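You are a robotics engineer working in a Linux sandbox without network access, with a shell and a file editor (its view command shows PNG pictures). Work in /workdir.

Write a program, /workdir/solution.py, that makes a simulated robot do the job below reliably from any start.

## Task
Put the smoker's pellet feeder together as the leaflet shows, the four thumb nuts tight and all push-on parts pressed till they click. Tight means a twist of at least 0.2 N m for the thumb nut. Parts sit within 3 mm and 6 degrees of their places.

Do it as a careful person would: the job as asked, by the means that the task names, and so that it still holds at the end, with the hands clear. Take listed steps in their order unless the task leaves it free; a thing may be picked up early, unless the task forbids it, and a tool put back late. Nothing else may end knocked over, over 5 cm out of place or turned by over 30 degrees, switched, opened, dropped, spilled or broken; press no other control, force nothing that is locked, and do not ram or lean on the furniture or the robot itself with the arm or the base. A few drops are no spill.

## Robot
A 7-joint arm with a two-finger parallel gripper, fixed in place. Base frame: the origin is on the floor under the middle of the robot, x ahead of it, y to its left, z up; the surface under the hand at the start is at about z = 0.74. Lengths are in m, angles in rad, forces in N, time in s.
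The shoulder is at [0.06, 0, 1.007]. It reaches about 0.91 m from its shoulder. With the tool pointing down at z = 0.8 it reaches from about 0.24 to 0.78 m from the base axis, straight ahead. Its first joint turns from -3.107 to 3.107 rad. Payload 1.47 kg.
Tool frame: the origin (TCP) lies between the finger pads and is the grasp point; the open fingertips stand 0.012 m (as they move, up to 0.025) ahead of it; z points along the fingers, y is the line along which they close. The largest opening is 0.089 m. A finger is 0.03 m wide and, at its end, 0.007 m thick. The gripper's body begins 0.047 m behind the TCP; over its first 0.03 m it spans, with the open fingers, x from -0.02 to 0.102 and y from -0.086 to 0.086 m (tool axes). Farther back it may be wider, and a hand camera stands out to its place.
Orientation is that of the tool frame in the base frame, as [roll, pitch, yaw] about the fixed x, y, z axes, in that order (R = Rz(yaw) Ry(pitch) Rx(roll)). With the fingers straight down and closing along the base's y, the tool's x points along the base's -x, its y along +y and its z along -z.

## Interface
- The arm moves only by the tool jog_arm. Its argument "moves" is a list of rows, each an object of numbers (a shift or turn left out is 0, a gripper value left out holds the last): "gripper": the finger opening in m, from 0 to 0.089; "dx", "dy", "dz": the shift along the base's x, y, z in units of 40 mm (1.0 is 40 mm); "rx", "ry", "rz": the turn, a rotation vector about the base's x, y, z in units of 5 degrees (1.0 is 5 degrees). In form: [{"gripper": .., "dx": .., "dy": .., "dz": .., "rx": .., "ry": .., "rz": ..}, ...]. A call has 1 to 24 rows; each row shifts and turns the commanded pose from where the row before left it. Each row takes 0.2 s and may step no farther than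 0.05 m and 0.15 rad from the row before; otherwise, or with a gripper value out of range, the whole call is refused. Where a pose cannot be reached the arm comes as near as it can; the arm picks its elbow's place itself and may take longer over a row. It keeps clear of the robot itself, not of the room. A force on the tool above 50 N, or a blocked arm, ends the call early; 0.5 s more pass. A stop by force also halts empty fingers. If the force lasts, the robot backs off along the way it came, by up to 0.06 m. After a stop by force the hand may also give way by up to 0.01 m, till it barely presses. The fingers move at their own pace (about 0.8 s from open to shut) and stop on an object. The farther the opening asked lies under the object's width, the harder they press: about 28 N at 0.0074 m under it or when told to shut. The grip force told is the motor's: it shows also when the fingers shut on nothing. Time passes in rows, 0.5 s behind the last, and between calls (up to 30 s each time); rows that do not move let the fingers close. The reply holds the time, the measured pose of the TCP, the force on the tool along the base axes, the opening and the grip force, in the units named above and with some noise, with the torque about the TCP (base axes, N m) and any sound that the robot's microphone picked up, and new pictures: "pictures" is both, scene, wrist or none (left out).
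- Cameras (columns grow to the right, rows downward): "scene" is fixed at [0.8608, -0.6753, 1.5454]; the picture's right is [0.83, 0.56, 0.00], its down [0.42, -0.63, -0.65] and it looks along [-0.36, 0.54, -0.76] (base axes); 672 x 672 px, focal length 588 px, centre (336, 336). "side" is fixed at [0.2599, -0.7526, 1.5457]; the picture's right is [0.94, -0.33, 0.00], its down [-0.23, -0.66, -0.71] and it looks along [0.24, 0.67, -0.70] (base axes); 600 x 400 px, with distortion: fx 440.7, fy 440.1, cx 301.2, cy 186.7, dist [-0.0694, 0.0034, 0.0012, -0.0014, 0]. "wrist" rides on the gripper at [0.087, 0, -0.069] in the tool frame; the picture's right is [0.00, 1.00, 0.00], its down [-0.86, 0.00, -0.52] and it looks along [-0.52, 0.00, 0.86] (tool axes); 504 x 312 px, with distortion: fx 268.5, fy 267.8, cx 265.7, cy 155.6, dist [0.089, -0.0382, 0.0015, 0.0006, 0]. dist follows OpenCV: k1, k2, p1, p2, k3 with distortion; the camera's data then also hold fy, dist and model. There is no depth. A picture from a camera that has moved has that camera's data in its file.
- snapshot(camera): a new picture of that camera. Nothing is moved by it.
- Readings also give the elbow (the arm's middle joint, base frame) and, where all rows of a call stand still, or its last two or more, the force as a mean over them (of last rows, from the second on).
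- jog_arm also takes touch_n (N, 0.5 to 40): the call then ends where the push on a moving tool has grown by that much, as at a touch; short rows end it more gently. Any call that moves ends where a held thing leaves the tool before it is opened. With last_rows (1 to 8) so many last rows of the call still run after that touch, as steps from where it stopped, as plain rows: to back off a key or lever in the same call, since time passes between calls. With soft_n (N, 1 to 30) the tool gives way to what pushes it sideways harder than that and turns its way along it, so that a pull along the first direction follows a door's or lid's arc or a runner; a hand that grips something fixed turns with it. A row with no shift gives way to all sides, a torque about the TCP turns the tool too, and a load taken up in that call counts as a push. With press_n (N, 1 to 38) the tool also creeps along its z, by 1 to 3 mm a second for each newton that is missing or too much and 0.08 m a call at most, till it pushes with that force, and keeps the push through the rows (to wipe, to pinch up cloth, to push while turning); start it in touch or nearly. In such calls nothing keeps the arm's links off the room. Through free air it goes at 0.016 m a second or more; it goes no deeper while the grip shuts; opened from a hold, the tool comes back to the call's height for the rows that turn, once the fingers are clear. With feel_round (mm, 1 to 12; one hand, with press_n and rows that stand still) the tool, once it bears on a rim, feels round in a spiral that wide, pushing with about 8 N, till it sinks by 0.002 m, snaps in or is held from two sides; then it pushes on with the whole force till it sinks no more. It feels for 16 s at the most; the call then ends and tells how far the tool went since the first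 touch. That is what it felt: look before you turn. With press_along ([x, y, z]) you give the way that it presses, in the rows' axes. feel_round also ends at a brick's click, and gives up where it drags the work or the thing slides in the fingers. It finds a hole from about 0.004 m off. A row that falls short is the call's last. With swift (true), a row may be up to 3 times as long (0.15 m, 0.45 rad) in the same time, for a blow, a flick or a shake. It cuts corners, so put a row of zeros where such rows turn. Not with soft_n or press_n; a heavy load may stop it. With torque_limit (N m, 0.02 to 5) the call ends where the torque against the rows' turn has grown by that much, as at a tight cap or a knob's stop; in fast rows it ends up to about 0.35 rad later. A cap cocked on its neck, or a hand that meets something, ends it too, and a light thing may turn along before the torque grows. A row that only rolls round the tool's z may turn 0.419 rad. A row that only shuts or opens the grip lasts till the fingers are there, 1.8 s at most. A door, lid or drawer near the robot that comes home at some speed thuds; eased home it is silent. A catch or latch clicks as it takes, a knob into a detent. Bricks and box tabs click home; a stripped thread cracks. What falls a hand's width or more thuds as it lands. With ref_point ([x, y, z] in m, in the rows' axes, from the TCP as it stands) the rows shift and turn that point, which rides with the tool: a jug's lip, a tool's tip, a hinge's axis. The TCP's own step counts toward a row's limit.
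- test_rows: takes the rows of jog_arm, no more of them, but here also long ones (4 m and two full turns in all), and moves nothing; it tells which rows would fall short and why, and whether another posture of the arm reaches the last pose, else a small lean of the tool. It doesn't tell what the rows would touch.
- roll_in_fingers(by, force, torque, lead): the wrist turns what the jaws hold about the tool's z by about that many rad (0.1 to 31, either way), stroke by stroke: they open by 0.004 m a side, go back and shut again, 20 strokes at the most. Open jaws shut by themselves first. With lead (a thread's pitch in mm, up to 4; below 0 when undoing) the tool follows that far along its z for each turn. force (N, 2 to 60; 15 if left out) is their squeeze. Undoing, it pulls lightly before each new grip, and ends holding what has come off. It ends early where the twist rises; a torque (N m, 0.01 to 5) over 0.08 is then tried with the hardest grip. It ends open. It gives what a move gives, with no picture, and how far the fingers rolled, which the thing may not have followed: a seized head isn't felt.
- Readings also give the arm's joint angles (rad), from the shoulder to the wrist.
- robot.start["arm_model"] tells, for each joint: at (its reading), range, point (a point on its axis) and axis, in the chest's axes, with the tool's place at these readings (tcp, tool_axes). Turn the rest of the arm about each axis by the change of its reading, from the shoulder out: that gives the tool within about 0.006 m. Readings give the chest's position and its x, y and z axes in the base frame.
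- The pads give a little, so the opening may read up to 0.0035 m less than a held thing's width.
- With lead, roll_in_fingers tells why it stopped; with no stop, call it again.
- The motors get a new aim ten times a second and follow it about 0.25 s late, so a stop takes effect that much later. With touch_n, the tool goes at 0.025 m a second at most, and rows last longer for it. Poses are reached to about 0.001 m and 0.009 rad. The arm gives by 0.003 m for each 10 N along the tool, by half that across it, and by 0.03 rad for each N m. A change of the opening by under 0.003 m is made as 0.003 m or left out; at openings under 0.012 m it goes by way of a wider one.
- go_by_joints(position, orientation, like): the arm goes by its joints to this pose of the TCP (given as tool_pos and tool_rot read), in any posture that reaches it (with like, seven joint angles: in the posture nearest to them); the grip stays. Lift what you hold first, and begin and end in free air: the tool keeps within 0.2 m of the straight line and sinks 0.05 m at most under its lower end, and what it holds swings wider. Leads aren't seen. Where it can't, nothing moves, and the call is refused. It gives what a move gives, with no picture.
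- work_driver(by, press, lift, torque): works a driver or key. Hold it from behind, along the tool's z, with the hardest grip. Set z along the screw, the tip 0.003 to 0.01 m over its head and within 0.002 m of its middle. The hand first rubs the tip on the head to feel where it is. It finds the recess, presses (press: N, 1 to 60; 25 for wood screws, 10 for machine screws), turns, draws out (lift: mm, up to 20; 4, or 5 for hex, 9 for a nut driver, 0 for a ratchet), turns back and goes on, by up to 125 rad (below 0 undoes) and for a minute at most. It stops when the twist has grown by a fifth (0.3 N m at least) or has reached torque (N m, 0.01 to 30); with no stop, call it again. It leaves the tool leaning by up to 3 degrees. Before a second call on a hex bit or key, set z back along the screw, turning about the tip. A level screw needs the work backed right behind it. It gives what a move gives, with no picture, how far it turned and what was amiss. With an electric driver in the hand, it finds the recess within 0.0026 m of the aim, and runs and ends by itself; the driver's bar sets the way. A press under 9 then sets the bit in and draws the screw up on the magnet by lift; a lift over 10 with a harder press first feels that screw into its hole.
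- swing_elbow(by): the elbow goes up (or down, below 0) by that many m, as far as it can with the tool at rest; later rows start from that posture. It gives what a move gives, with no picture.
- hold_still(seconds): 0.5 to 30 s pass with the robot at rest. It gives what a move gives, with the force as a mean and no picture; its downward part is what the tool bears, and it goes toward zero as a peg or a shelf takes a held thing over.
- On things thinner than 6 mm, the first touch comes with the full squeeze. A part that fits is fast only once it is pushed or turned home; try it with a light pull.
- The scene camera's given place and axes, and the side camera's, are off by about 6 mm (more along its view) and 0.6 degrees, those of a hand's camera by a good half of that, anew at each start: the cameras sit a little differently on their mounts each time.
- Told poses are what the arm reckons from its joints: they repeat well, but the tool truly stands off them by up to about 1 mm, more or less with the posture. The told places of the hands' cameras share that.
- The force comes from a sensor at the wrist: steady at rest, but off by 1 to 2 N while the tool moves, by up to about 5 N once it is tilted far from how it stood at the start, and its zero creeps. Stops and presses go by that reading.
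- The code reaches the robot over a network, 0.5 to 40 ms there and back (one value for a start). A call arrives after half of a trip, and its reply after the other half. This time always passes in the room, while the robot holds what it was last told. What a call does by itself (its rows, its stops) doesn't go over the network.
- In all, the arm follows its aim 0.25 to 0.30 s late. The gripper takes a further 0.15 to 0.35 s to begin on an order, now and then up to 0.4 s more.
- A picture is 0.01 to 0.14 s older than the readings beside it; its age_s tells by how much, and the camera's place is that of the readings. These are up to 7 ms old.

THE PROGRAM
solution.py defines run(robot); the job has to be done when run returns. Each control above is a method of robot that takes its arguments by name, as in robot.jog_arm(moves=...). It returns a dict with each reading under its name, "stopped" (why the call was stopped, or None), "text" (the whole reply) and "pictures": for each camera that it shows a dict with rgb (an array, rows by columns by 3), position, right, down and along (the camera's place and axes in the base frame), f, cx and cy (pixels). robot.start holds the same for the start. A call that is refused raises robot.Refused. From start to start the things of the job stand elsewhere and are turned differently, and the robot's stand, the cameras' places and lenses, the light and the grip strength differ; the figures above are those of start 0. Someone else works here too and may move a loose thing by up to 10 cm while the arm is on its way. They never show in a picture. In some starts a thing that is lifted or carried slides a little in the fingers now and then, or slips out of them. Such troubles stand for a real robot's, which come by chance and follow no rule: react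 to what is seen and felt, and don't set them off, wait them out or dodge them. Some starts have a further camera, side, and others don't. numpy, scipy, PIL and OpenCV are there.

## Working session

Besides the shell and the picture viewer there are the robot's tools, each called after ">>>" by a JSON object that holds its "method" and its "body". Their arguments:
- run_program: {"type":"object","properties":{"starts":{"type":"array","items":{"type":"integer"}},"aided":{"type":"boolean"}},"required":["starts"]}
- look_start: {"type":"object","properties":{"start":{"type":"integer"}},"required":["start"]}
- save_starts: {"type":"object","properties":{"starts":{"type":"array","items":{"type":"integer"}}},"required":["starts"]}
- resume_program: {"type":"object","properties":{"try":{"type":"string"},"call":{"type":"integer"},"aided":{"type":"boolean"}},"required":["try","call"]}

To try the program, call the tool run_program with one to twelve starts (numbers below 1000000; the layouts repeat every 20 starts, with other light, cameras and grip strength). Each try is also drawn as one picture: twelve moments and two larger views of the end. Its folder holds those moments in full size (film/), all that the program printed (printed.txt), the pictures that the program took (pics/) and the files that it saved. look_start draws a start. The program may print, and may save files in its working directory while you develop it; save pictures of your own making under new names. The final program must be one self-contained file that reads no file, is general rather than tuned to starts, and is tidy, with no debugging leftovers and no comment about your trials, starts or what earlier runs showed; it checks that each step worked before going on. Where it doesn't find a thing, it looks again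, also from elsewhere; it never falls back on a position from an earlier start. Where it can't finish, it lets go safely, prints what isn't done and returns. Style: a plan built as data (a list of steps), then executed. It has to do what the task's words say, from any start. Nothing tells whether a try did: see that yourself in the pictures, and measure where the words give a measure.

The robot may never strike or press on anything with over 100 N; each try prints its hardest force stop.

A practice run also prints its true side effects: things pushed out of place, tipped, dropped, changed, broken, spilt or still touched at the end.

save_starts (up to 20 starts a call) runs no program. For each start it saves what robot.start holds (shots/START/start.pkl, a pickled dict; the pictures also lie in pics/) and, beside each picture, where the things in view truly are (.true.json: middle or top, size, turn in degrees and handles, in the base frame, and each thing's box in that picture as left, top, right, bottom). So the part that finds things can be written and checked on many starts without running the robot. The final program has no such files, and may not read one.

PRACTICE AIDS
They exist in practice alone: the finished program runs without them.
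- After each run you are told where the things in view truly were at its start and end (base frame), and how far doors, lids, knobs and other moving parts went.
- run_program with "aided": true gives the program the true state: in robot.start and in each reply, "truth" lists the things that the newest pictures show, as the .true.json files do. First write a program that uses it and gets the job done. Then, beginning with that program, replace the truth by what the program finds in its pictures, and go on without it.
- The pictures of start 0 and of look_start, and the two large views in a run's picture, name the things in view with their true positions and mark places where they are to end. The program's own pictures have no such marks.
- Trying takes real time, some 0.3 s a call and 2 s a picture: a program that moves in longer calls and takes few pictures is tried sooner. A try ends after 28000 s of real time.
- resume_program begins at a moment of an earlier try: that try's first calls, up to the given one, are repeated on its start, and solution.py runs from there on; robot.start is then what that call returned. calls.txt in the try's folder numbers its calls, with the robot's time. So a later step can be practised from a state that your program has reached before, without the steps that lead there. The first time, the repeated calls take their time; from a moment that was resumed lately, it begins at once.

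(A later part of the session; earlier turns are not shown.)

>>> {"method": "run_program", "body": {"starts": [4,5,6,7,8,9,10,11], "aided": true}}

```text
start 4: the program ran to its end; ended at 671 s after 416 calls; force stops 0; side effects: none; picture: runs/019_start4/film.png
truly, at the start (base frame, m): fire pot middle [0.497, 0.262, 0.761], turned -130.0 degrees; burn grate middle [0.432, 0.372, 0.769], turned -115.0 degrees; auger middle [0.758, 0.05, 0.769], turned -88.0 degrees; trough cover middle [0.778, 0.263, 0.759], turned -98.0 degrees; feed throat middle [0.594, 0.42, 0.766], turned -68.0 degrees; finger guard middle [0.63, 0.323, 0.757], turned -105.0 degrees; gear motor middle [0.682, -0.238, 0.803], turned -82.0 degrees; igniter middle [0.613, -0.383, 0.779], turned -88.0 degrees; bearing cap middle [0.716, -0.108, 0.749], turned -88.0 degrees; coupling clip middle [0.402, -0.2, 0.75], turned -59.0 degrees; cooling fan middle [0.555, -0.252, 0.75], turned -113.0 degrees; fan cowl middle [0.721, -0.387, 0.756], turned -118.0 degrees; thumb nut middle [0.487, -0.357, 0.771], turned -88.0 degrees; thumb nut middle [0.489, -0.417, 0.771], turned -88.0 degrees; thumb nut middle [0.547, -0.355, 0.771], turned -88.0 degrees; thumb nut middle [0.549, -0.415, 0.771], turned -88.0 degrees
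truly, at the end (base frame, m): fire pot middle [0.517, 0.121, 0.77], turned -91.0 degrees; burn grate middle [0.518, 0.122, 0.781], turned -110.0 degrees; auger middle [0.537, 0.0, 0.812], turned -80.0 degrees; trough cover middle [0.534, 0.013, 0.827], turned -81.0 degrees; feed throat middle [0.594, 0.42, 0.766], turned -68.0 degrees; finger guard middle [0.63, 0.322, 0.757], turned -105.0 degrees; gear motor middle [0.682, -0.238, 0.803], turned -82.0 degrees; igniter middle [0.566, 0.154, 0.78], turned -24.0 degrees; bearing cap middle [0.547, -0.056, 0.827], turned -80.0 degrees; coupling clip middle [0.402, -0.2, 0.75], turned -59.0 degrees; cooling fan middle [0.555, -0.252, 0.75], turned -113.0 degrees; fan cowl middle [0.721, -0.387, 0.756], turned -118.0 degrees; thumb nut middle [0.487, -0.357, 0.771], turned -88.0 degrees; thumb nut middle [0.489, -0.417, 0.771], turned -88.0 degrees; thumb nut middle [0.547, -0.355, 0.771], turned -88.0 degrees; thumb nut middle [0.493, 0.046, 0.832], turned -146.0 degrees
trouble at call 43 it slipped out of the fingers
trouble at call 297 the nut doesn't come tight
trouble at call 313 it slipped out of the fingers
trouble at call 328 it slipped out of the fingers
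trouble at call 343 it slipped out of the fingers
trouble at call 354 it doesn't stay in its place
trouble at call 365 it doesn't stay in its place
trouble at call 383 the fingers didn't close on it rightly
trouble at call 394 it doesn't stay in its place
trouble at call 405 it doesn't stay in its place
trouble at call 416 it doesn't stay in its place
thumb nut: it doesn't stay in its place
not done: thumb nut, thumb nut, gear motor, thumb nut, thumb nut, coupling clip, cooling fan, fan cowl, feed throat, finger guard

start 5: the program ran to its end; ended at 1473 s after 949 calls; force stops 0; side effects: none; picture: runs/019_start5/film.png
truly, at the start (base frame, m): fire pot middle [0.413, 0.147, 0.761], turned -68.0 degrees; burn grate middle [0.446, 0.255, 0.769], turned -113.0 degrees; auger middle [0.705, 0.06, 0.769], turned -85.0 degrees; trough cover middle [0.731, 0.271, 0.759], turned -99.0 degrees; feed throat middle [0.6, 0.408, 0.766], turned -107.0 degrees; finger guard middle [0.574, 0.227, 0.757], turned -83.0 degrees; gear motor middle [0.698, -0.255, 0.803], turned -88.0 degrees; igniter middle [0.569, -0.393, 0.779], turned -89.0 degrees; bearing cap middle [0.74, -0.089, 0.749], turned -58.0 degrees; coupling clip middle [0.454, -0.245, 0.75], turned -54.0 degrees; cooling fan middle [0.583, -0.256, 0.75], turned -100.0 degrees; fan cowl middle [0.704, -0.385, 0.756], turned -71.0 degrees; thumb nut middle [0.443, -0.364, 0.771], turned -89.0 degrees; thumb nut middle [0.444, -0.424, 0.771], turned -89.0 degrees; thumb nut middle [0.503, -0.364, 0.771], turned -89.0 degrees; thumb nut middle [0.504, -0.424, 0.771], turned -89.0 degrees
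truly, at the end (base frame, m): fire pot middle [0.508, 0.129, 0.77], turned -46.0 degrees; burn grate middle [0.509, 0.128, 0.781], turned -123.0 degrees; auger middle [0.53, 0.007, 0.812], turned -79.0 degrees; trough cover middle [0.529, 0.021, 0.827], turned -80.0 degrees; feed throat middle [0.6, 0.408, 0.766], turned -107.0 degrees; finger guard middle [0.574, 0.227, 0.757], turned -83.0 degrees; gear motor middle [0.698, -0.255, 0.803], turned -88.0 degrees; igniter middle [0.557, 0.162, 0.78], turned -20.0 degrees; bearing cap middle [0.541, -0.049, 0.827], turned -79.0 degrees; coupling clip middle [0.454, -0.245, 0.75], turned -54.0 degrees; cooling fan middle [0.583, -0.256, 0.75], turned -100.0 degrees; fan cowl middle [0.704, -0.385, 0.756], turned -71.0 degrees; thumb nut middle [0.443, -0.364, 0.771], turned -89.0 degrees; thumb nut middle [0.444, -0.424, 0.771], turned -89.0 degrees; thumb nut middle [0.404, 0.045, 0.751], turned 120.0 degrees; thumb nut middle [0.486, 0.053, 0.831], turned -56.0 degrees
trouble at call 78 it isn't where it was
trouble at call 286 the nut doesn't come tight
trouble at call 400 the nut doesn't come tight
trouble at call 524 the nut doesn't come tight
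trouble at call 541 it slipped out of the fingers
trouble at call 587 it isn't to be seen
trouble at call 632 it isn't to be seen
trouble at call 786 the nut doesn't come tight
trouble at call 933 the nut doesn't come tight
trouble at call 949 it slipped out of the fingers
thumb nut: it slipped out of the fingers
not done: thumb nut, thumb nut, gear motor, thumb nut, thumb nut, coupling clip, cooling fan, fan cowl, feed throat, finger guard

start 6: the program ran to its end; ended at 237 s after 111 calls; force stops 0; side effects: none; picture: runs/019_start6/film.png
truly, at the start (base frame, m): fire pot middle [0.438, 0.215, 0.761], turned -72.0 degrees; burn grate middle [0.525, 0.377, 0.769], turned -78.0 degrees; auger middle [0.713, -0.001, 0.769], turned -95.0 degrees; trough cover middle [0.701, 0.248, 0.759], turned -92.0 degrees; feed throat middle [0.615, 0.395, 0.766], turned -117.0 degrees; finger guard middle [0.535, 0.227, 0.757], turned -124.0 degrees; gear motor middle [0.675, -0.242, 0.803], turned -92.0 degrees; igniter middle [0.611, -0.395, 0.779], turned -76.0 degrees; bearing cap middle [0.698, -0.14, 0.749], turned -66.0 degrees; coupling clip middle [0.429, -0.131, 0.75], turned -94.0 degrees; cooling fan middle [0.497, -0.275, 0.75], turned -107.0 degrees; fan cowl middle [0.745, -0.352, 0.756], turned -116.0 degrees; thumb nut middle [0.482, -0.396, 0.771], turned -76.0 degrees; thumb nut middle [0.497, -0.454, 0.771], turned -76.0 degrees; thumb nut middle [0.541, -0.381, 0.771], turned -76.0 degrees; thumb nut middle [0.555, -0.44, 0.771], turned -76.0 degrees
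truly, at the end (base frame, m): fire pot middle [0.571, 0.128, 0.77], turned -28.0 degrees; burn grate middle [0.525, 0.377, 0.769], turned -78.0 degrees; auger middle [0.713, -0.001, 0.769], turned -95.0 degrees; trough cover middle [0.701, 0.248, 0.759], turned -92.0 degrees; feed throat middle [0.615, 0.395, 0.766], turned -117.0 degrees; finger guard middle [0.535, 0.227, 0.757], turned -124.0 degrees; gear motor middle [0.675, -0.242, 0.803], turned -92.0 degrees; igniter middle [0.611, -0.395, 0.779], turned -76.0 degrees; bearing cap middle [0.698, -0.14, 0.749], turned -66.0 degrees; coupling clip middle [0.429, -0.131, 0.75], turned -94.0 degrees; cooling fan middle [0.497, -0.275, 0.75], turned -107.0 degrees; fan cowl middle [0.745, -0.352, 0.756], turned -116.0 degrees; thumb nut middle [0.482, -0.396, 0.771], turned -76.0 degrees; thumb nut middle [0.497, -0.454, 0.771], turned -76.0 degrees; thumb nut middle [0.541, -0.381, 0.771], turned -76.0 degrees; thumb nut middle [0.555, -0.44, 0.771], turned -76.0 degrees
trouble at call 56 the hand can't get at it
trouble at call 61 the hand can't get at it
trouble at call 68 it isn't where it was
trouble at call 73 the hand can't get at it
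trouble at call 82 it isn't where it was
trouble at call 87 the hand can't get at it
trouble at call 92 the hand can't get at it
trouble at call 101 it isn't where it was
trouble at call 106 the hand can't get at it
trouble at call 111 the hand can't get at it
igniter: the hand can't get at it
not done: igniter, burn grate, auger, bearing cap, trough cover, thumb nut, thumb nut, gear motor, thumb nut, thumb nut, coupling clip, cooling fan, fan cowl, feed throat, finger guard

start 7: the program ran to its end; ended at 1042 s after 643 calls; force stops 1, the hardest at 50 N; side effects: none; picture: runs/019_start7/film.png
truly, at the start (base frame, m): fire pot middle [0.564, 0.226, 0.761], turned -120.0 degrees; burn grate middle [0.439, 0.295, 0.769], turned -121.0 degrees; auger middle [0.715, 0.067, 0.769], turned -110.0 degrees; trough cover middle [0.698, 0.254, 0.759], turned -80.0 degrees; feed throat middle [0.599, 0.448, 0.766], turned -105.0 degrees; finger guard middle [0.582, 0.36, 0.757], turned -72.0 degrees; gear motor middle [0.706, -0.241, 0.803], turned -81.0 degrees; igniter middle [0.53, -0.439, 0.779], turned -120.0 degrees; bearing cap middle [0.742, -0.153, 0.749], turned -110.0 degrees; coupling clip middle [0.506, -0.218, 0.75], turned -113.0 degrees; cooling fan middle [0.438, -0.22, 0.75], turned -110.0 degrees; fan cowl middle [0.707, -0.384, 0.756], turned -78.0 degrees; thumb nut middle [0.437, -0.351, 0.771], turned -120.0 degrees; thumb nut middle [0.407, -0.403, 0.771], turned -120.0 degrees; thumb nut middle [0.489, -0.381, 0.771], turned -120.0 degrees; thumb nut middle [0.459, -0.433, 0.771], turned -120.0 degrees
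truly, at the end (base frame, m): fire pot middle [0.527, 0.125, 0.77], turned -100.0 degrees; burn grate middle [0.529, 0.125, 0.781], turned -128.0 degrees; auger middle [0.545, 0.004, 0.812], turned -82.0 degrees; trough cover middle [0.542, 0.016, 0.827], turned -83.0 degrees; feed throat middle [0.599, 0.448, 0.766], turned -105.0 degrees; finger guard middle [0.582, 0.36, 0.757], turned -72.0 degrees; gear motor middle [0.706, -0.241, 0.803], turned -81.0 degrees; igniter middle [0.577, 0.156, 0.78], turned -52.0 degrees; bearing cap middle [0.553, -0.053, 0.827], turned -82.0 degrees; coupling clip middle [0.506, -0.218, 0.75], turned -113.0 degrees; cooling fan middle [0.438, -0.22, 0.75], turned -110.0 degrees; fan cowl middle [0.707, -0.384, 0.756], turned -78.0 degrees; thumb nut middle [0.437, -0.351, 0.771], turned -120.0 degrees; thumb nut middle [0.407, -0.403, 0.771], turned -120.0 degrees; thumb nut middle [0.502, 0.051, 0.834], turned 140.0 degrees; thumb nut middle [0.459, -0.433, 0.771], turned -120.0 degrees
trouble at call 297 the nut doesn't come tight
trouble at call 314 the arm was stopped on its way
trouble at call 315 it slipped out of the fingers
trouble at call 362 it isn't to be seen
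trouble at call 408 it isn't to be seen
trouble at call 454 it isn't to be seen
trouble at call 502 it isn't to be seen
trouble at call 549 it isn't to be seen
trouble at call 597 it isn't to be seen
trouble at call 643 it isn't to be seen
thumb nut: it isn't to be seen
not done: thumb nut, thumb nut, gear motor, thumb nut, thumb nut, coupling clip, cooling fan, fan cowl, feed throat, finger guard

start 8: the program ran to its end; ended at 973 s after 597 calls; force stops 0; side effects: none; picture: runs/019_start8/film.png
truly, at the start (base frame, m): fire pot middle [0.462, 0.258, 0.761], turned -58.0 degrees; burn grate middle [0.464, 0.367, 0.769], turned -108.0 degrees; auger middle [0.686, 0.047, 0.769], turned -90.0 degrees; trough cover middle [0.73, 0.219, 0.759], turned -89.0 degrees; feed throat middle [0.733, 0.366, 0.766], turned -103.0 degrees; finger guard middle [0.563, 0.316, 0.757], turned -83.0 degrees; gear motor middle [0.702, -0.249, 0.803], turned -84.0 degrees; igniter middle [0.627, -0.434, 0.779], turned -109.0 degrees; bearing cap middle [0.69, -0.145, 0.749], turned -88.0 degrees; coupling clip middle [0.439, -0.267, 0.75], turned -75.0 degrees; cooling fan middle [0.44, -0.125, 0.75], turned -120.0 degrees; fan cowl middle [0.83, -0.349, 0.756], turned -120.0 degrees; thumb nut middle [0.518, -0.366, 0.771], turned -109.0 degrees; thumb nut middle [0.499, -0.423, 0.771], turned -109.0 degrees; thumb nut middle [0.575, -0.385, 0.771], turned -109.0 degrees; thumb nut middle [0.556, -0.442, 0.771], turned -109.0 degrees
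truly, at the end (base frame, m): fire pot middle [0.513, 0.128, 0.77], turned -13.0 degrees; burn grate middle [0.513, 0.129, 0.781], turned -126.0 degrees; auger middle [0.535, 0.006, 0.812], turned -80.0 degrees; trough cover middle [0.533, 0.02, 0.827], turned -80.0 degrees; feed throat middle [0.733, 0.366, 0.766], turned -103.0 degrees; finger guard middle [0.563, 0.316, 0.757], turned -83.0 degrees; gear motor middle [0.702, -0.249, 0.803], turned -84.0 degrees; igniter middle [0.562, 0.161, 0.78], turned -42.0 degrees; bearing cap middle [0.545, -0.05, 0.827], turned -79.0 degrees; coupling clip middle [0.439, -0.267, 0.75], turned -75.0 degrees; cooling fan middle [0.44, -0.125, 0.75], turned -120.0 degrees; fan cowl middle [0.83, -0.349, 0.756], turned -120.0 degrees; thumb nut middle [0.531, 0.068, 0.854], turned 169.0 degrees; thumb nut middle [0.49, 0.052, 0.832], turned 136.0 degrees; thumb nut middle [0.576, -0.383, 0.771], turned -109.0 degrees; thumb nut middle [0.556, -0.44, 0.771], turned -109.0 degrees
trouble at call 300 the nut doesn't come tight
trouble at call 317 it slipped out of the fingers
trouble at call 353 it slipped out of the fingers
trouble at call 484 the nut doesn't come tight
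trouble at call 503 the fingers didn't close on it rightly
trouble at call 523 the fingers didn't close on it rightly
trouble at call 541 the fingers didn't close on it rightly
trouble at call 560 the fingers didn't close on it rightly
trouble at call 578 the fingers didn't close on it rightly
trouble at call 597 the fingers didn't close on it rightly
thumb nut: the fingers didn't close on it rightly
not done: thumb nut, thumb nut, gear motor, thumb nut, thumb nut, coupling clip, cooling fan, fan cowl, feed throat, finger guard

start 9: the program ran to its end; ended at 2018 s after 1091 calls; force stops 0; side effects: none; picture: runs/019_start9/film.png
truly, at the start (base frame, m): fire pot middle [0.392, 0.137, 0.761], turned -113.0 degrees; burn grate middle [0.52, 0.377, 0.769], turned -97.0 degrees; auger middle [0.72, 0.055, 0.769], turned -110.0 degrees; trough cover middle [0.698, 0.278, 0.759], turned -94.0 degrees; feed throat middle [0.614, 0.394, 0.766], turned -105.0 degrees; finger guard middle [0.549, 0.243, 0.757], turned -127.0 degrees; gear motor middle [0.693, -0.23, 0.803], turned -93.0 degrees; igniter middle [0.567, -0.363, 0.779], turned -79.0 degrees; bearing cap middle [0.72, -0.14, 0.749], turned -74.0 degrees; coupling clip middle [0.38, -0.207, 0.75], turned -61.0 degrees; cooling fan middle [0.452, -0.181, 0.75], turned -71.0 degrees; fan cowl middle [0.705, -0.418, 0.756], turned -111.0 degrees; thumb nut middle [0.439, -0.359, 0.771], turned -79.0 degrees; thumb nut middle [0.45, -0.417, 0.771], turned -79.0 degrees; thumb nut middle [0.497, -0.347, 0.771], turned -79.0 degrees; thumb nut middle [0.509, -0.406, 0.771], turned -79.0 degrees
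truly, at the end (base frame, m): fire pot middle [0.57, 0.127, 0.77], turned -66.0 degrees; burn grate middle [0.571, 0.127, 0.781], turned -137.0 degrees; auger middle [0.57, 0.004, 0.812], turned -90.0 degrees; trough cover middle [0.57, 0.017, 0.827], turned -89.0 degrees; feed throat middle [0.57, -0.015, 0.861], turned -136.0 degrees; finger guard middle [0.57, -0.014, 0.888], turned -149.0 degrees; gear motor middle [0.57, -0.119, 0.812], turned -90.0 degrees; igniter middle [0.624, 0.151, 0.78], turned -24.0 degrees; bearing cap middle [0.57, -0.053, 0.827], turned -91.0 degrees; coupling clip middle [0.57, -0.082, 0.814], turned -90.0 degrees; cooling fan middle [0.57, -0.129, 0.872], turned -29.0 degrees; fan cowl middle [0.57, -0.129, 0.873], turned -90.0 degrees; thumb nut middle [0.628, -0.129, 0.772], turned -68.0 degrees; thumb nut middle [0.534, 0.057, 0.83], turned -50.0 degrees; thumb nut middle [0.606, 0.057, 0.83], turned -57.0 degrees; thumb nut middle [0.512, -0.129, 0.772], turned -103.0 degrees
trouble at call 280 the nut doesn't come tight
trouble at call 392 the nut doesn't come tight
trouble at call 534 the nut doesn't come tight
trouble at call 643 the nut doesn't come tight
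trouble at call 914 the nut doesn't come tight

start 10: the program ran to its end; ended at 1142 s after 721 calls; force stops 0; side effects: none; picture: runs/019_start10/film.png
truly, at the start (base frame, m): fire pot middle [0.469, 0.242, 0.761], turned -117.0 degrees; burn grate middle [0.403, 0.326, 0.769], turned -84.0 degrees; auger middle [0.698, 0.004, 0.769], turned -97.0 degrees; trough cover middle [0.697, 0.262, 0.759], turned -95.0 degrees; feed throat middle [0.641, 0.4, 0.766], turned -112.0 degrees; finger guard middle [0.583, 0.306, 0.757], turned -93.0 degrees; gear motor middle [0.693, -0.243, 0.803], turned -85.0 degrees; igniter middle [0.634, -0.376, 0.779], turned -65.0 degrees; bearing cap middle [0.727, -0.171, 0.749], turned -82.0 degrees; coupling clip middle [0.41, -0.138, 0.75], turned -79.0 degrees; cooling fan middle [0.523, -0.222, 0.75], turned -60.0 degrees; fan cowl middle [0.743, -0.336, 0.756], turned -80.0 degrees; thumb nut middle [0.508, -0.402, 0.771], turned -65.0 degrees; thumb nut middle [0.533, -0.456, 0.771], turned -65.0 degrees; thumb nut middle [0.562, -0.376, 0.771], turned -65.0 degrees; thumb nut middle [0.588, -0.43, 0.771], turned -65.0 degrees
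truly, at the end (base frame, m): fire pot middle [0.525, 0.125, 0.77], turned -107.0 degrees; burn grate middle [0.526, 0.125, 0.781], turned -127.0 degrees; auger middle [0.541, 0.004, 0.812], turned -82.0 degrees; trough cover middle [0.539, 0.016, 0.827], turned -82.0 degrees; feed throat middle [0.641, 0.4, 0.766], turned -112.0 degrees; finger guard middle [0.583, 0.306, 0.757], turned -93.0 degrees; gear motor middle [0.693, -0.243, 0.803], turned -85.0 degrees; igniter middle [0.574, 0.156, 0.78], turned -9.0 degrees; bearing cap middle [0.549, -0.053, 0.827], turned -81.0 degrees; coupling clip middle [0.41, -0.138, 0.75], turned -79.0 degrees; cooling fan middle [0.523, -0.222, 0.75], turned -60.0 degrees; fan cowl middle [0.743, -0.336, 0.756], turned -80.0 degrees; thumb nut middle [0.498, 0.051, 0.832], turned 69.0 degrees; thumb nut middle [0.533, -0.456, 0.771], turned -65.0 degrees; thumb nut middle [0.562, -0.376, 0.771], turned -65.0 degrees; thumb nut middle [0.588, -0.43, 0.771], turned -65.0 degrees
trouble at call 289 the nut doesn't come tight
trouble at call 406 the nut doesn't come tight
trouble at call 422 it slipped out of the fingers
trouble at call 438 it slipped out of the fingers
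trouble at call 485 it isn't to be seen
trouble at call 532 it isn't to be seen
trouble at call 579 it isn't to be seen
trouble at call 626 it isn't to be seen
trouble at call 673 it isn't to be seen
trouble at call 721 it isn't to be seen
thumb nut: it isn't to be seen
not done: thumb nut, thumb nut, gear motor, thumb nut, thumb nut, coupling clip, cooling fan, fan cowl, feed throat, finger guard

start 11: the program ran to its end; ended at 1115 s after 721 calls; force stops 1, the hardest at 50 N; side effects: none; picture: runs/019_start11/film.png
truly, at the start (base frame, m): fire pot middle [0.435, 0.114, 0.761], turned -120.0 degrees; burn grate middle [0.549, 0.391, 0.769], turned -114.0 degrees; auger middle [0.709, 0.076, 0.769], turned -81.0 degrees; trough cover middle [0.708, 0.282, 0.759], turned -88.0 degrees; feed throat middle [0.737, 0.4, 0.766], turned -97.0 degrees; finger guard middle [0.489, 0.262, 0.757], turned -71.0 degrees; gear motor middle [0.719, -0.24, 0.803], turned -86.0 degrees; igniter middle [0.62, -0.393, 0.779], turned -80.0 degrees; bearing cap middle [0.713, -0.128, 0.749], turned -60.0 degrees; coupling clip middle [0.464, -0.147, 0.75], turned -105.0 degrees; cooling fan middle [0.575, -0.264, 0.75], turned -68.0 degrees; fan cowl middle [0.854, -0.276, 0.756], turned -57.0 degrees; thumb nut middle [0.492, -0.386, 0.771], turned -80.0 degrees; thumb nut middle [0.502, -0.445, 0.771], turned -80.0 degrees; thumb nut middle [0.551, -0.375, 0.771], turned -80.0 degrees; thumb nut middle [0.561, -0.434, 0.771], turned -80.0 degrees
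truly, at the end (base frame, m): fire pot middle [0.505, 0.12, 0.77], turned -73.0 degrees; burn grate middle [0.506, 0.121, 0.781], turned -124.0 degrees; auger middle [0.53, 0.001, 0.812], turned -78.0 degrees; trough cover middle [0.527, 0.013, 0.827], turned -79.0 degrees; feed throat middle [0.737, 0.4, 0.766], turned -97.0 degrees; finger guard middle [0.489, 0.262, 0.757], turned -71.0 degrees; gear motor middle [0.719, -0.24, 0.803], turned -86.0 degrees; igniter middle [0.552, 0.155, 0.78], turned -27.0 degrees; bearing cap middle [0.542, -0.056, 0.827], turned -78.0 degrees; coupling clip middle [0.464, -0.147, 0.75], turned -105.0 degrees; cooling fan middle [0.575, -0.264, 0.75], turned -68.0 degrees; fan cowl middle [0.854, -0.276, 0.756], turned -57.0 degrees; thumb nut middle [0.492, -0.386, 0.771], turned -80.0 degrees; thumb nut middle [0.484, 0.044, 0.831], turned -101.0 degrees; thumb nut middle [0.551, -0.375, 0.771], turned -80.0 degrees; thumb nut middle [0.561, -0.434, 0.771], turned -80.0 degrees
trouble at call 283 the nut doesn't come tight
trouble at call 380 the nut doesn't come tight
trouble at call 505 the nut doesn't come tight
trouble at call 520 it slipped out of the fingers
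trouble at call 537 the arm was stopped on its way
trouble at call 538 it slipped out of the fingers
trouble at call 583 it isn't to be seen
trouble at call 628 it isn't to be seen
trouble at call 675 it isn't to be seen
trouble at call 721 it isn't to be seen
thumb nut: it isn't to be seen
not done: thumb nut, thumb nut, gear motor, thumb nut, thumb nut, coupling clip, cooling fan, fan cowl, feed throat, finger guard
```

```bash
cd /workdir; grep -n "STEP\|TROUBLE\|swing\|TWIST" runs/019_start4/log.txt | head -20; n=$(grep -n "STEP thumb" runs/019_start4/log.txt | head -1 | cut -d: -f1); W=170 dev/lg 019_start4 $n $((n+105))
```

```text
52:STEP fire pot cpu 117 t 75.3
72:TROUBLE it slipped out of the fingers
121:STEP igniter cpu 124 t 160.3
161:STEP burn grate cpu 126 t 195.5
203:STEP auger cpu 128 t 230.3
241:STEP bearing cap cpu 132 t 258.2
280:STEP trough cover cpu 134 t 285.9
325:STEP thumb nut cpu 138 t 320.4
364: swing [ 99.91 279.91]
396: TWIST 0.03
416: TWIST 0.03
437: TWIST 0.02
460: TWIST 0.03
464:TROUBLE the nut doesn't come tight
492:TROUBLE it slipped out of the fingers
518:TROUBLE it slipped out of the fingers
544:TROUBLE it slipped out of the fingers
565:TROUBLE it doesn't stay in its place
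584:TROUBLE it doesn't stay in its place
614:TROUBLE the fingers didn't close on it rightly
STEP thumb nut cpu 138 t 320.4
 #182 325.9 [549.6 -416.9 905.1] y135.1 l0.3 F [0.0,-0.1,-0.3] Mz -0.01 w39.6 g0 
 look 57 call 183 truth [549. -415. 771.] -88.0
 #184 327.3 [548.6 -417. 854.4] y135.1 l0.3 F [0.1,-0.1,-0.2] Mz -0.01 w39.6 g0 
 look 58 call 185 truth [549. -415. 771.] -88.0
 approach thumb nut [549.4 -415.3 751.9] y3.8 t0.0 s0.81 cost 9.1 True
 #186 328.7 [549.3 -416.9 839.6] y135.1 l0.2 F [0.1,-0.2,-0.1] Mz -0.01 w39.6 g0 
 #187 329.8 [549.3 -415.7 840.1] y135.1 l0.2 F [0.2,-0.2,-0.2] Mz -0.01 w39.6 g0 
 feel [-0. 0. -35.] 5
 #188 332.1 [549.3 -416. 804.3] y135.1 l0.2 F [0.2,-0.1,-0.1] Mz -0.01 w39.6 g0 
 #189 333.1 [549.4 -416.1 804.7] y135.1 l0.2 F [0.1,-0.1,0.0] Mz -0.01 w39.6 g0 
 shut
 #190 334.2 [549.4 -416. 804.7] y135.1 l0.2 F [0.2,0.0,0.2] Mz -0.01 w26.0 g28 
 look 59 call 191 truth [549. -416. 771.] -88.0
 took thumb nut [549.2 -415.7 752. ] y5.2 t0.0 s0.81 hold [-0.3 0.13 52.72]
 #192 335.7 [548.8 -415.5 834.7] y135.1 l0.2 F [0.3,0.0,-1.4] Mz -0.02 w26.0 g28 
 #193 339.9 [534.2 56.1 933.1] y189.9 l0.5 F [0.2,-0.3,-1.0] Mz -0.01 w26.0 g28 
 look 60 call 194 truth [533. 56. 899.] -34.0
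 seat [533.99 58.07 809.93] housing [569.91 0.02 739.93] -90.08
 #195 342.2 [534.2 57.2 883.1] y189.9 l0.5 F [0.2,0.0,-0.8] Mz 0.0 w26.0 g28 
 look 61 call 196 truth [533. 57. 849.] -34.0
 seat [534.15 58.16 809.93] housing [570.06 0.11 739.93] -90.09
 #197 344.2 [535.1 56.9 880. ] y189.9 l0.5 F [0.3,0.0,-0.9] Mz -0.01 w26.0 g28 
 #198 345.4 [535.1 56.9 880. ] y189.9 l0.5 F [0.3,0.0,-0.9] Mz -0.01 w26.0 g28 
 #199 346.3 [535.1 56.9 880. ] y189.9 l0.5 F [0.3,0.0,-0.9] Mz -0.01 w26.0 g28 
 #200 347.4 [534. 58.3 879.7] y189.9 l0.5 F [0.3,0.0,-0.9] Mz -0.01 w26.0 g28 
 #201 348.6 [535. 58. 880.4] y189.9 l0.5 F [0.2,0.0,-1.1] Mz -0.01 w26.0 g28 
 gap 17.8 off [0.3 0.02]
 feel [-0.35 -0.04 -21.85] 3
 #202 350.8 [534.7 57.8 870.1] y189.9 l0.5 F [0.2,-0.1,-0.2] Mz -0.01 w26.0 g28 S9 touch was asked; the commanded pose now lies on the row's line,as 
 gap 7.5 off [0. -0.18]
 open 33
 #203 351.9 [534.7 57.8 870.1] y189.9 l0.5 F [0.3,0.0,-0.2] Mz 0.0 w32.8 g0 
 #204 353.1 [534.3 58.2 862.7] y189.9 l0.3 F [0.3,0.0,-0.2] Mz -0.01 w32.8 g0 
 can_turn -90 True
 can_turn 90 True
 swing [99.91 279.91]
 #207 356.4 [534.6 58.5 862.6] y99.9 l0.4 F [0.3,-0.1,-0.3] Mz -0.02 w32.8 g0 
 #208 357.6 [534.5 58.5 862.5] y100.0 l0.4 F [0.3,-0.1,-0.2] Mz -0.02 w32.8 g0 
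 #209 363.1 [534.2 58.4 862.8] y99.9 l0.5 F [1.4,2.2,-0.3] Mz -0.01 w25.6 g28 
 #210 368.6 [534.1 58.5 863. ] y99.5 l0.1 F [1.7,2.5,-0.5] Mz 0.01 w26.0 g28 
 #211 374.4 [534.1 58.2 862.7] y99.7 l0.2 F [1.2,2.6,-0.4] Mz 0.02 w26.0 g28 
 #212 380.1 [534.2 58.3 862.8] y100.2 l0.0 F [1.4,3.0,-0.4] Mz 0.02 w26.0 g28 
 #213 386.1 [534. 58.7 862.3] y99.8 l0.1 F [2.7,2.1,-0.3] Mz -0.01 w26.0 g28 
 #214 391.8 [533.9 58.9 863.2] y100.1 l0.0 F [2.2,3.8,-0.5] Mz 0.02 w26.0 g28 
 #215 398.5 [533.7 59.7 863.2] y99.8 l0.3 F [2.5,4.9,-0.4] Mz 0.02 w26.0 g28 
 #216 405.3 [533.4 61.1 862.4] y100.3 l0.1 F [1.3,8.6,-0.4] Mz 0.02 w26.0 g28 
 #217 412.3 [533.1 63.8 862.9] y100.5 l0.3 F [-2.3,16.0,0.0] Mz 0.0 w25.6 g28 
 #218 417.1 [530.1 47. 862.6] y248.4 l1.0 F [-1.5,0.8,0.4] Mz 0.02 w25.6 g28 S14: the torque grew by the amount asked; the commanded pose is now th 
 open 33
 #219 418.3 [530.7 46.9 862.6] y248.4 l0.8 F [0.0,0.0,-0.4] Mz -0.01 w32.4 g0 
 #220 421.8 [534. 58.2 862.6] y145.0 l0.4 F [0.3,-0.1,-0.3] Mz -0.02 w32.4 g0 
 #221 423.1 [534. 58.2 862.7] y144.9 l0.4 F [0.2,0.1,-0.2] Mz -0.03 w25.6 g28 
 #222 424.1 [534. 58.2 862.7] y142.0 l0.4 F [0.2,-0.2,-0.5] Mz 0.01 w25.6 g28 
 #223 425.0 [534. 58.2 862.7] y139.0 l0.4 F [0.5,-0.2,-0.4] Mz -0.01 w25.6 g28 
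 #224 425.9 [534. 58.2 862.7] y136.1 l0.4 F [0.2,0.2,-0.4] Mz 0.0 w25.6 g28 
 #225 426.9 [534. 58.2 862.7] y133.1 l0.4 F [0.4,0.4,-0.6] Mz -0.01 w25.6 g28 
 #226 427.8 [534.1 58.2 862.7] y130.1 l0.4 F [0.3,0.2,-0.4] Mz -0.01 w25.6 g28 
 #227 428.8 [534.1 58.2 862.7] y126.9 l0.4 F [0.3,0.0,-0.4] Mz 0.01 w25.6 g29 
 #228 429.7 [534.1 58.2 862.7] y124.0 l0.4 F [0.5,-0.2,-0.4] Mz 0.0 w25.6 g28 
 #229 430.6 [534.1 58.2 862.7] y121.1 l0.4 F [0.4,-0.3,-0.4] Mz 0.01 w25.6 g28 
 #230 431.6 [534.1 58.2 862.6] y118.1 l0.4 F [0.3,-0.3,-0.4] Mz 0.01 w25.6 g27 
 #231 432.5 [534.1 58.2 862.6] y114.8 l0.4 F [0.4,0.1,-0.2] Mz -0.01 w25.6 g28 
 #232 433.4 [534.1 58.2 862.6] y112.1 l0.4 F [0.3,0.3,-0.6] Mz 0.0 w25.6 g28 
 #233 434.4 [534.1 58.2 862.6] y108.9 l0.4 F [0.3,0.3,-0.4] Mz 0.0 w25.6 g28 
 #234 435.3 [534.2 58.2 862.6] y105.9 l0.4 F [0.4,0.2,-0.4] Mz -0.01 w25.6 g28 
 #235 436.2 [534.2 58.2 862.6] y103.2 l0.4 F [0.4,0.0,-0.5] Mz 0.01 w25.6 g28 
 #236 437.2 [534.2 58.2 862.6] y100.1 l0.4 F [0.5,-0.2,-0.4] Mz 0.0 w25.6 g28 
 TWIST 0.03
 open 33
 #237 438.3 [534.2 58.2 862.6] y100.1 l0.4 F [0.4,0.0,-0.4] Mz -0.02 w32.8 g0 
 #238 440.5 [534.3 58.4 862.6] y145.1 l0.4 F [0.4,0.0,-0.4] Mz -0.02 w32.8 g0 
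 #239 441.8 [534.1 58.1 862.6] y145.0 l0.5 F [-0.4,-0.9,-0.2] Mz -0.02 w25.6 g28 
 #240 442.7 [534.1 58.2 862.6] y142.1 l0.5 F [0.1,-0.4,-0.5] Mz 0.01 w25.6 g28 
 #241 443.7 [534.1 58.2 862.6] y138.8 l0.5 F [0.3,0.1,-0.3] Mz -0.01 w25.6 g27 
 #242 444.6 [534.1 58.1 862.6] y135.9 l0.5 F [0.3,0.2,-0.3] Mz 0.01 w25.6 g29 
 #243 445.5 [534.1 58.1 862.6] y132.9 l0.5 F [0.4,0.3,-0.3] Mz 0.0 w25.6 g28 
 #244 446.5 [534.1 58.2 862.6] y130.1 l0.5 F [0.2,0.3,-0.3] Mz -0.01 w25.6 g27 
 #245 447.4 [534.1 58.2 862.6] y127.0 l0.5 F [0.3,-0.1,-0.4] Mz 0.0 w25.6 g27 
 #246 448.3 [534.2 58.2 862.6] y124.0 l0.5 F [0.4,-0.2,-0.3] Mz 0.0 w25.6 g28 
 #247 449.3 [534.2 58.2 862.6] y121.0 l0.5 F [0.4,-0.1,-0.3] Mz -0.01 w25.6 g28 
 #248 450.2 [534.2 58.2 862.5] y118.0 l0.5 F [0.3,-0.1,-0.3] Mz 0.01 w25.6 g28 
 #249 451.1 [534.2 58.2 862.5] y115.1 l0.5 F [0.3,0.1,-0.5] Mz 0.0 w25.6 g28 
 #250 452.1 [534.2 58.1 862.5] y111.9 l0.5 F [0.4,0.3,-0.3] Mz 0.0 w25.6 g28 
 #251 453.0 [534.2 58.1 862.5] y108.9 l0.5 F [0.4,0.3,-0.2] Mz 0.0 w25.6 g28 
 #252 453.9 [534.2 58.1 862.5] y106.2 l0.5 F [0.5,-0.1,-0.3] Mz -0.02 w25.6 g28 
 #253 454.9 [534.2 58.1 862.5] y103.1 l0.5 F [0.6,-0.2,-0.3] Mz 0.01 w25.6 g28 
 #254 455.8 [534.2 58.1 862.5] y100.0 l0.5 F [0.4,-0.3,-0.4] Mz -0.01 w25.6 g28 
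 TWIST 0.03
 open 33
 #255 456.9 [534.2 58.2 862.5] y100.0 l0.5 F [0.2,0.0,-0.3] Mz -0.01 w32.8 g0 
 #256 459.1 [534.4 59. 862.3] y144.8 l0.5 F [0.3,-0.1,-0.4] Mz -0.01 w32.8 g0 
 #257 460.2 [534.2 58.2 862.4] y144.8 l0.5 F [0.3,0.0,-0.4] Mz -0.01 w32.8 g0 
 #258 461.6 [534.3 58.3 862.5] y144.7 l0.5 F [0.2,0.1,-0.3] Mz -0.03 w25.6 g28 
 #259 462.5 [534.3 58.2 862.4] y142.0 l0.5 F [0.4,0.1,-0.3] Mz -0.01 w25.6 g28 
 #260 463.4 [534.3 58.2 862.4] y138.9 l0.5 F [0.1,0.1,-0.5] Mz -0.04 w25.6 g28 
 #261 464.4 [534.3 58.2 862.4] y136.1 l0.5 F [0.2,0.2,-0.4] Mz -0.02 w25.6 g28 
 #262 465.3 [534.3 58.2 862.4] y133.0 l0.5 F [0.3,0.0,-0.4] Mz 0.0 w25.6 g28 
 #263 466.2 [534.3 58.2 862.4] y130.0 l0.5 F [0.3,-0.2,-0.5] Mz 0.0 w25.6 g28 
 #264 467.2 [534.3 58.2 862.4] y127.1 l0.5 F [0.4,-0.4,-0.4] Mz 0.01 w25.6 g28 
 #265 468.1 [534.3 58.2 862.4] y124.0 l0.5 F [0.3,-0.4,-0.5] Mz -0.03 w25.6 g28 
 #266 469.0 [534.3 58.1 862.4] y121.1 l0.5 F [0.5,-0.3,-0.5] Mz -0.03 w25.6 g28 
 #267 470.0 [534.3 58.1 862.4] y117.8 l0.5 F [0.3,0.2,-0.4] Mz -0.02 w25.6 g28 
```

```bash
cd /workdir; grep -n "STEP" runs/016_start2/log.txt | sed -n 7,12p; n=$(grep -n "STEP thumb" runs/016_start2/log.txt | head -1 | cut -d: -f1); W=110 dev/lg 016_start2 $((n+24)) $((n+70)); n=$(grep -n "STEP thumb" runs/016_start2/log.txt | sed -n 3p | cut -d: -f1); W=110 dev/lg 016_start2 $((n+24)) $((n+85))
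```

```text
400:STEP thumb nut cpu 109
569:STEP thumb nut cpu 113
743:STEP gear motor cpu 116
793:STEP thumb nut cpu 121
938:STEP thumb nut cpu 124
1107:STEP coupling clip cpu 127
 look 56
 slide [-0.08 0. 0.08] [0. -0.01 -0. ]
 seat [534.57 58.03 810.73] housing [570.55 0.02 740.73] -90.01
 #218 388.4 [533.6 57. 883. ] y193.9 l0.4 F [-0.2,0.3,-0.7] Mz 0.01 w26.0 
 look 57
 slide [-0.2 0. 0.2] [-0. -0.09 0. ]
 seat [534.42 57.99 810.73] housing [570.46 0.02 740.73] -89.96
 align [0.36 -0.13 52.7 ]
 #220 390.6 [533.8 57. 880.5] y193.9 l0.4 F [-0.4,0.3,-0.8] Mz 0.02 w26.0 
 #221 391.7 [533.8 57. 880.5] y193.9 l0.4 F [-0.3,0.2,-0.7] Mz 0.01 w26.0 
 #222 392.9 [533.7 57. 881.5] y193.9 l0.4 F [-0.2,0.2,-0.7] Mz 0.02 w26.0 
 #223 394.1 [534.3 57.9 881.4] y193.9 l0.4 F [-0.3,0.2,-0.7] Mz 0.01 w26.0 
 gap 18.0 off [0.12 0.45]
 feel [-0.35 -0.04 -22.07] 3
 #224 396.4 [533.8 57.6 870.6] y193.9 l0.4 F [-0.4,0.1,0.6] Mz 0.03 w26.0 S 9
 gap 7.2 off [-0.38 0.15]
 gap 7.2 off [-0.38 0.15]
 open 33
 #225 397.6 [533.8 57.6 870.6] y193.9 l0.3 F [-0.2,0.0,0.5] Mz 0.02 w32.8 
 swing [109.92 277.92]
 align
 #226 401.0 [535.3 57.3 870.3] y277.9 l0.3 F [-0.2,0.1,0.4] Mz 0.02 w32.8 
 #227 402.2 [534.7 57.8 870.5] y277.9 l0.2 F [-0.1,-0.1,0.3] Mz 0.01 w32.8 
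 #228 403.4 [534.4 57.8 870.5] y277.9 l0.2 F [-1.8,-0.4,0.7] Mz 0.03 w25.5 
 #229 408.9 [534.4 58.3 869.5] y278.1 l0.4 F [-2.7,-0.7,1.0] Mz 0.03 w26.0 
 #230 414.7 [534.5 58. 869. ] y278.3 l0.3 F [-3.2,-0.8,1.1] Mz 0.04 w25.5 
 #231 420.5 [534.3 58.1 868.5] y278.1 l0.2 F [-2.0,0.0,0.3] Mz 0.02 w26.0 
 #232 426.1 [534.4 58.2 868. ] y278.0 l0.3 F [-2.0,0.0,0.3] Mz 0.04 w25.5 
 #233 431.8 [534.1 58.5 866.8] y278.0 l0.2 F [-2.4,1.2,0.5] Mz 0.02 w26.0 
 #234 437.6 [534.5 58.2 866. ] y277.8 l0.3 F [-2.4,0.0,0.6] Mz 0.04 w25.5 
 #235 443.4 [534.5 57.2 865.3] y278.0 l0.1 F [-2.0,-1.4,0.8] Mz 0.02 w26.0 
 #236 449.1 [534.4 57.7 864.8] y278.0 l0.2 F [-2.4,-0.7,1.3] Mz 0.03 w25.5 
 #237 454.7 [534.3 57.6 864. ] y278.2 l0.3 F [-2.5,-0.5,0.7] Mz 0.03 w26.0 
 #238 460.3 [534.4 57.8 862.9] y277.8 l0.3 F [-1.9,-0.2,0.5] Mz 0.02 w25.5 
 #239 465.9 [534.3 58. 862.6] y278.3 l0.2 F [-1.8,0.2,0.5] Mz 0.04 w26.0 
 #240 471.4 [534.4 58.3 861.2] y278.0 l0.2 F [-2.1,0.1,0.6] Mz 0.01 w25.5 
 #241 473.8 [534.6 57.4 860.2] y120.3 l0.1 F [0.0,-0.2,0.3] Mz -0.06 w25.5 S 9: the torque grew by the amount 
 open 33
 #242 474.9 [534.6 57.4 860.2] y120.8 l0.1 F [0.1,0.4,0.3] Mz 0.02 w32.8 
 align
 #243 477.1 [534.7 57.7 864. ] y170.4 l0.2 F [0.1,0.4,0.5] Mz 0.02 w32.8 
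 #244 478.5 [534.7 57.7 864.1] y170.4 l0.0 F [0.5,0.9,0.2] Mz 0.02 w25.5 
 #245 479.5 [534.7 57.7 864.1] y167.8 l0.0 F [1.2,0.7,0.1] Mz 0.28 w25.5 
 #246 480.4 [534.7 57.7 864.1] y164.9 l0.1 F [1.4,0.7,0.1] Mz 0.31 w25.5 
 #247 481.4 [534.6 57.7 864.1] y161.7 l0.0 F [0.0,0.4,0.4] Mz 0.3 w25.5 
 #248 482.4 [534.6 57.6 864. ] y159.0 l0.1 F [0.4,-0.1,0.4] Mz 0.35 w25.5 
 #249 483.4 [534.7 57.6 864. ] y156.1 l0.0 F [0.2,-0.3,0.4] Mz 0.38 w25.5 
 #518 841.6 [511.5 -127.1 867.8] y5.7 l0.1 F [0.1,0.2,-1.1] Mz 0.03 w25.5 
 look 74
 slide [0.02 -0. 0.01] [-0. -0.09 0. ]
 seat [513.28 -128.32 753.23] housing [570.16 0.18 740.73] -89.50
 #520 843.7 [512.6 -127.9 824.8] y6.2 l0.0 F [0.1,0.5,-0.9] Mz 0.03 w25.5 
 look 75
 slide [-0. -0. 0.03] [0. -0.05 -0. ]
 seat [513.72 -128.19 753.23] housing [570.17 0.5 740.73] -89.31
 align [0.17 0.04 52.65]
 #522 845.3 [512.5 -127.7 822.4] y6.2 l0.0 F [0.0,0.5,-0.9] Mz 0.03 w25.5 
 #523 846.5 [514.1 -127.7 823.2] y6.2 l0.0 F [0.1,0.6,-0.8] Mz 0.03 w25.5 
 #524 847.7 [513.3 -128.3 823.1] y6.2 l0.0 F [0.0,0.5,-1.0] Mz 0.03 w25.5 
 #525 848.8 [513.4 -128.3 823. ] y6.2 l0.1 F [0.2,0.6,-1.1] Mz 0.03 w25.5 
 gap 17.1 off [-0.4 -0.05]
 feel [-0.34 0.1 -21.22] 3
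 #526 850.3 [514.2 -127.6 819. ] y6.3 l0.1 F [-0.2,0.5,-0.5] Mz 0.04 w25.5 S 5
 gap 13.1 off [0.31 0.53]
 gap 13.1 off [0.31 0.53]
 feel [-0.92 0.26 -20.72] 8
 #527 852.0 [512.6 -128.2 812.3] y6.3 l0.1 F [-0.9,0.6,-0.4] Mz 0.03 w25.5 S 6
 gap 6.4 off [-1.41 0.09]
 gap 6.4 off [-1.41 0.09]
 open 33
 #528 853.2 [514.3 -128. 812.3] y6.3 l0.2 F [0.2,0.4,-0.1] Mz 0.03 w32.5 
 swing [6.28 30.28]
 align
 #529 854.8 [515.2 -128. 813.1] y30.3 l0.2 F [0.2,0.5,-0.6] Mz 0.03 w32.8 
 #530 856.0 [514.4 -128.6 811.9] y30.2 l0.2 F [0.2,0.4,-0.4] Mz 0.03 w32.5 
 #531 857.2 [513.5 -128. 813. ] y30.2 l0.2 F [0.2,0.5,-0.5] Mz 0.03 w32.8 
 #532 858.5 [513.2 -127.5 813. ] y30.3 l0.1 F [-1.0,2.1,-0.2] Mz 0.02 w25.5 
 #533 867.5 [513.5 -127.5 813.1] y30.4 l0.0 F [-1.3,2.5,0.5] Mz 0.06 w25.5 
 #534 876.3 [513.7 -127.4 812.9] y30.4 l0.1 F [-1.8,2.5,0.0] Mz 0.05 w26.0 
 #535 885.3 [513. -127.8 811.8] y30.1 l0.1 F [-0.8,1.4,-0.2] Mz 0.05 w26.0 
 #536 893.4 [513.7 -127.4 812.9] y30.4 l0.1 F [-0.9,2.7,0.0] Mz 0.06 w26.0 
 #537 902.2 [513.4 -127.5 812.8] y30.4 l0.2 F [-2.0,1.7,0.7] Mz 0.06 w25.5 
 #538 911.0 [514. -127.2 813.1] y30.3 l0.1 F [-1.3,2.2,0.5] Mz 0.05 w25.5 
 #539 920.2 [513.2 -127.6 812.9] y30.1 l0.1 F [-2.2,1.7,0.4] Mz 0.05 w26.0 
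 #540 928.5 [513.6 -127.5 812.8] y30.3 l0.1 F [-1.4,2.4,0.4] Mz 0.07 w26.0 
 #541 937.3 [513.8 -127.2 812.4] y30.5 l0.1 F [-1.3,2.3,0.5] Mz 0.06 w25.5 
 #542 946.1 [513.6 -127.4 812.8] y30.4 l0.1 F [-1.0,1.9,0.3] Mz 0.06 w25.5 
 #543 954.6 [513.6 -127.4 813.1] y30.3 l0.1 F [-0.9,2.5,0.2] Mz 0.07 w26.0 
 #544 963.0 [513.7 -127.3 813.3] y30.5 l0.1 F [-1.4,2.0,0.6] Mz 0.06 w26.0 
 #545 971.4 [513.1 -127.7 812. ] y30.4 l0.1 F [-1.7,2.1,0.7] Mz 0.05 w25.5 
 #546 980.0 [513.6 -127.5 812.4] y30.2 l0.0 F [-0.7,2.1,0.2] Mz 0.06 w25.5 
 #547 988.8 [513.6 -127.5 812.8] y30.6 l0.2 F [-1.4,2.3,0.8] Mz 0.06 w26.0 
 #548 996.9 [513.2 -127.8 813.2] y30.3 l0.0 F [-0.3,1.1,0.1] Mz 0.05 w26.0 
 #549 1005.3 [513.3 -127.7 813.1] y30.5 l0.3 F [-0.8,1.7,0.2] Mz 0.06 w25.5 
 #550 1014.1 [513.3 -127.8 813.1] y30.4 l0.1 F [-1.2,2.2,0.5] Mz 0.06 w25.5 
 #551 1022.9 [513.3 -127.7 812.9] y30.4 l0.2 F [-0.9,1.8,0.3] Mz 0.06 w25.5 
 #552 1031.2 [513.1 -127.8 813. ] y30.4 l0.2 F [-1.0,1.9,0.2] Mz 0.07 w26.0 
 #553 1039.6 [513.2 -127.6 813.1] y30.3 l0.4 F [-1.0,2.2,0.2] Mz 0.06 w26.0 
 #554 1048.6 [513.3 -127.7 813.2] y30.1 l0.3 F [-1.4,2.1,0.2] Mz 0.04 w25.5 
 #555 1057.4 [513.2 -127.9 812.9] y30.1 l0.3 F [-1.3,2.3,0.4] Mz 0.06 w25.5 
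 #556 1065.5 [513.6 -127.5 812.9] y30.3 l0.3 F [-1.1,1.7,-0.1] Mz 0.07 w26.0 
 #557 1073.9 [513.4 -127.7 812.5] y30.3 l0.2 F [-1.1,2.5,-0.2] Mz 0.06 w26.0 
 #558 1082.9 [513.7 -127.6 812.8] y30.3 l0.1 F [-0.2,2.2,0.2] Mz 0.05 w25.5 
 #559 1091.9 [513.2 -127.9 812.8] y30.4 l0.1 F [-1.4,2.0,0.1] Mz 0.07 w25.5 
 #560 1100.4 [513.1 -127.8 812.6] y30.2 l0.2 F [-1.1,1.8,0.0] Mz 0.07 w26.0 
 #561 1109.0 [513.3 -127.8 813. ] y30.4 l0.1 F [-1.2,2.1,0.3] Mz 0.07 w26.0 
 #562 1115.5 [513.7 -127.7 812.7] y11.9 l0.2 F [-0.1,1.5,-0.2] Mz -0.11 w26.0 S 17: the torque grew by the amo
 open 33
 #563 1116.7 [513.7 -127.7 812.7] y12.0 l0.2 F [0.0,0.1,-0.4] Mz 0.04 w32.8 
```

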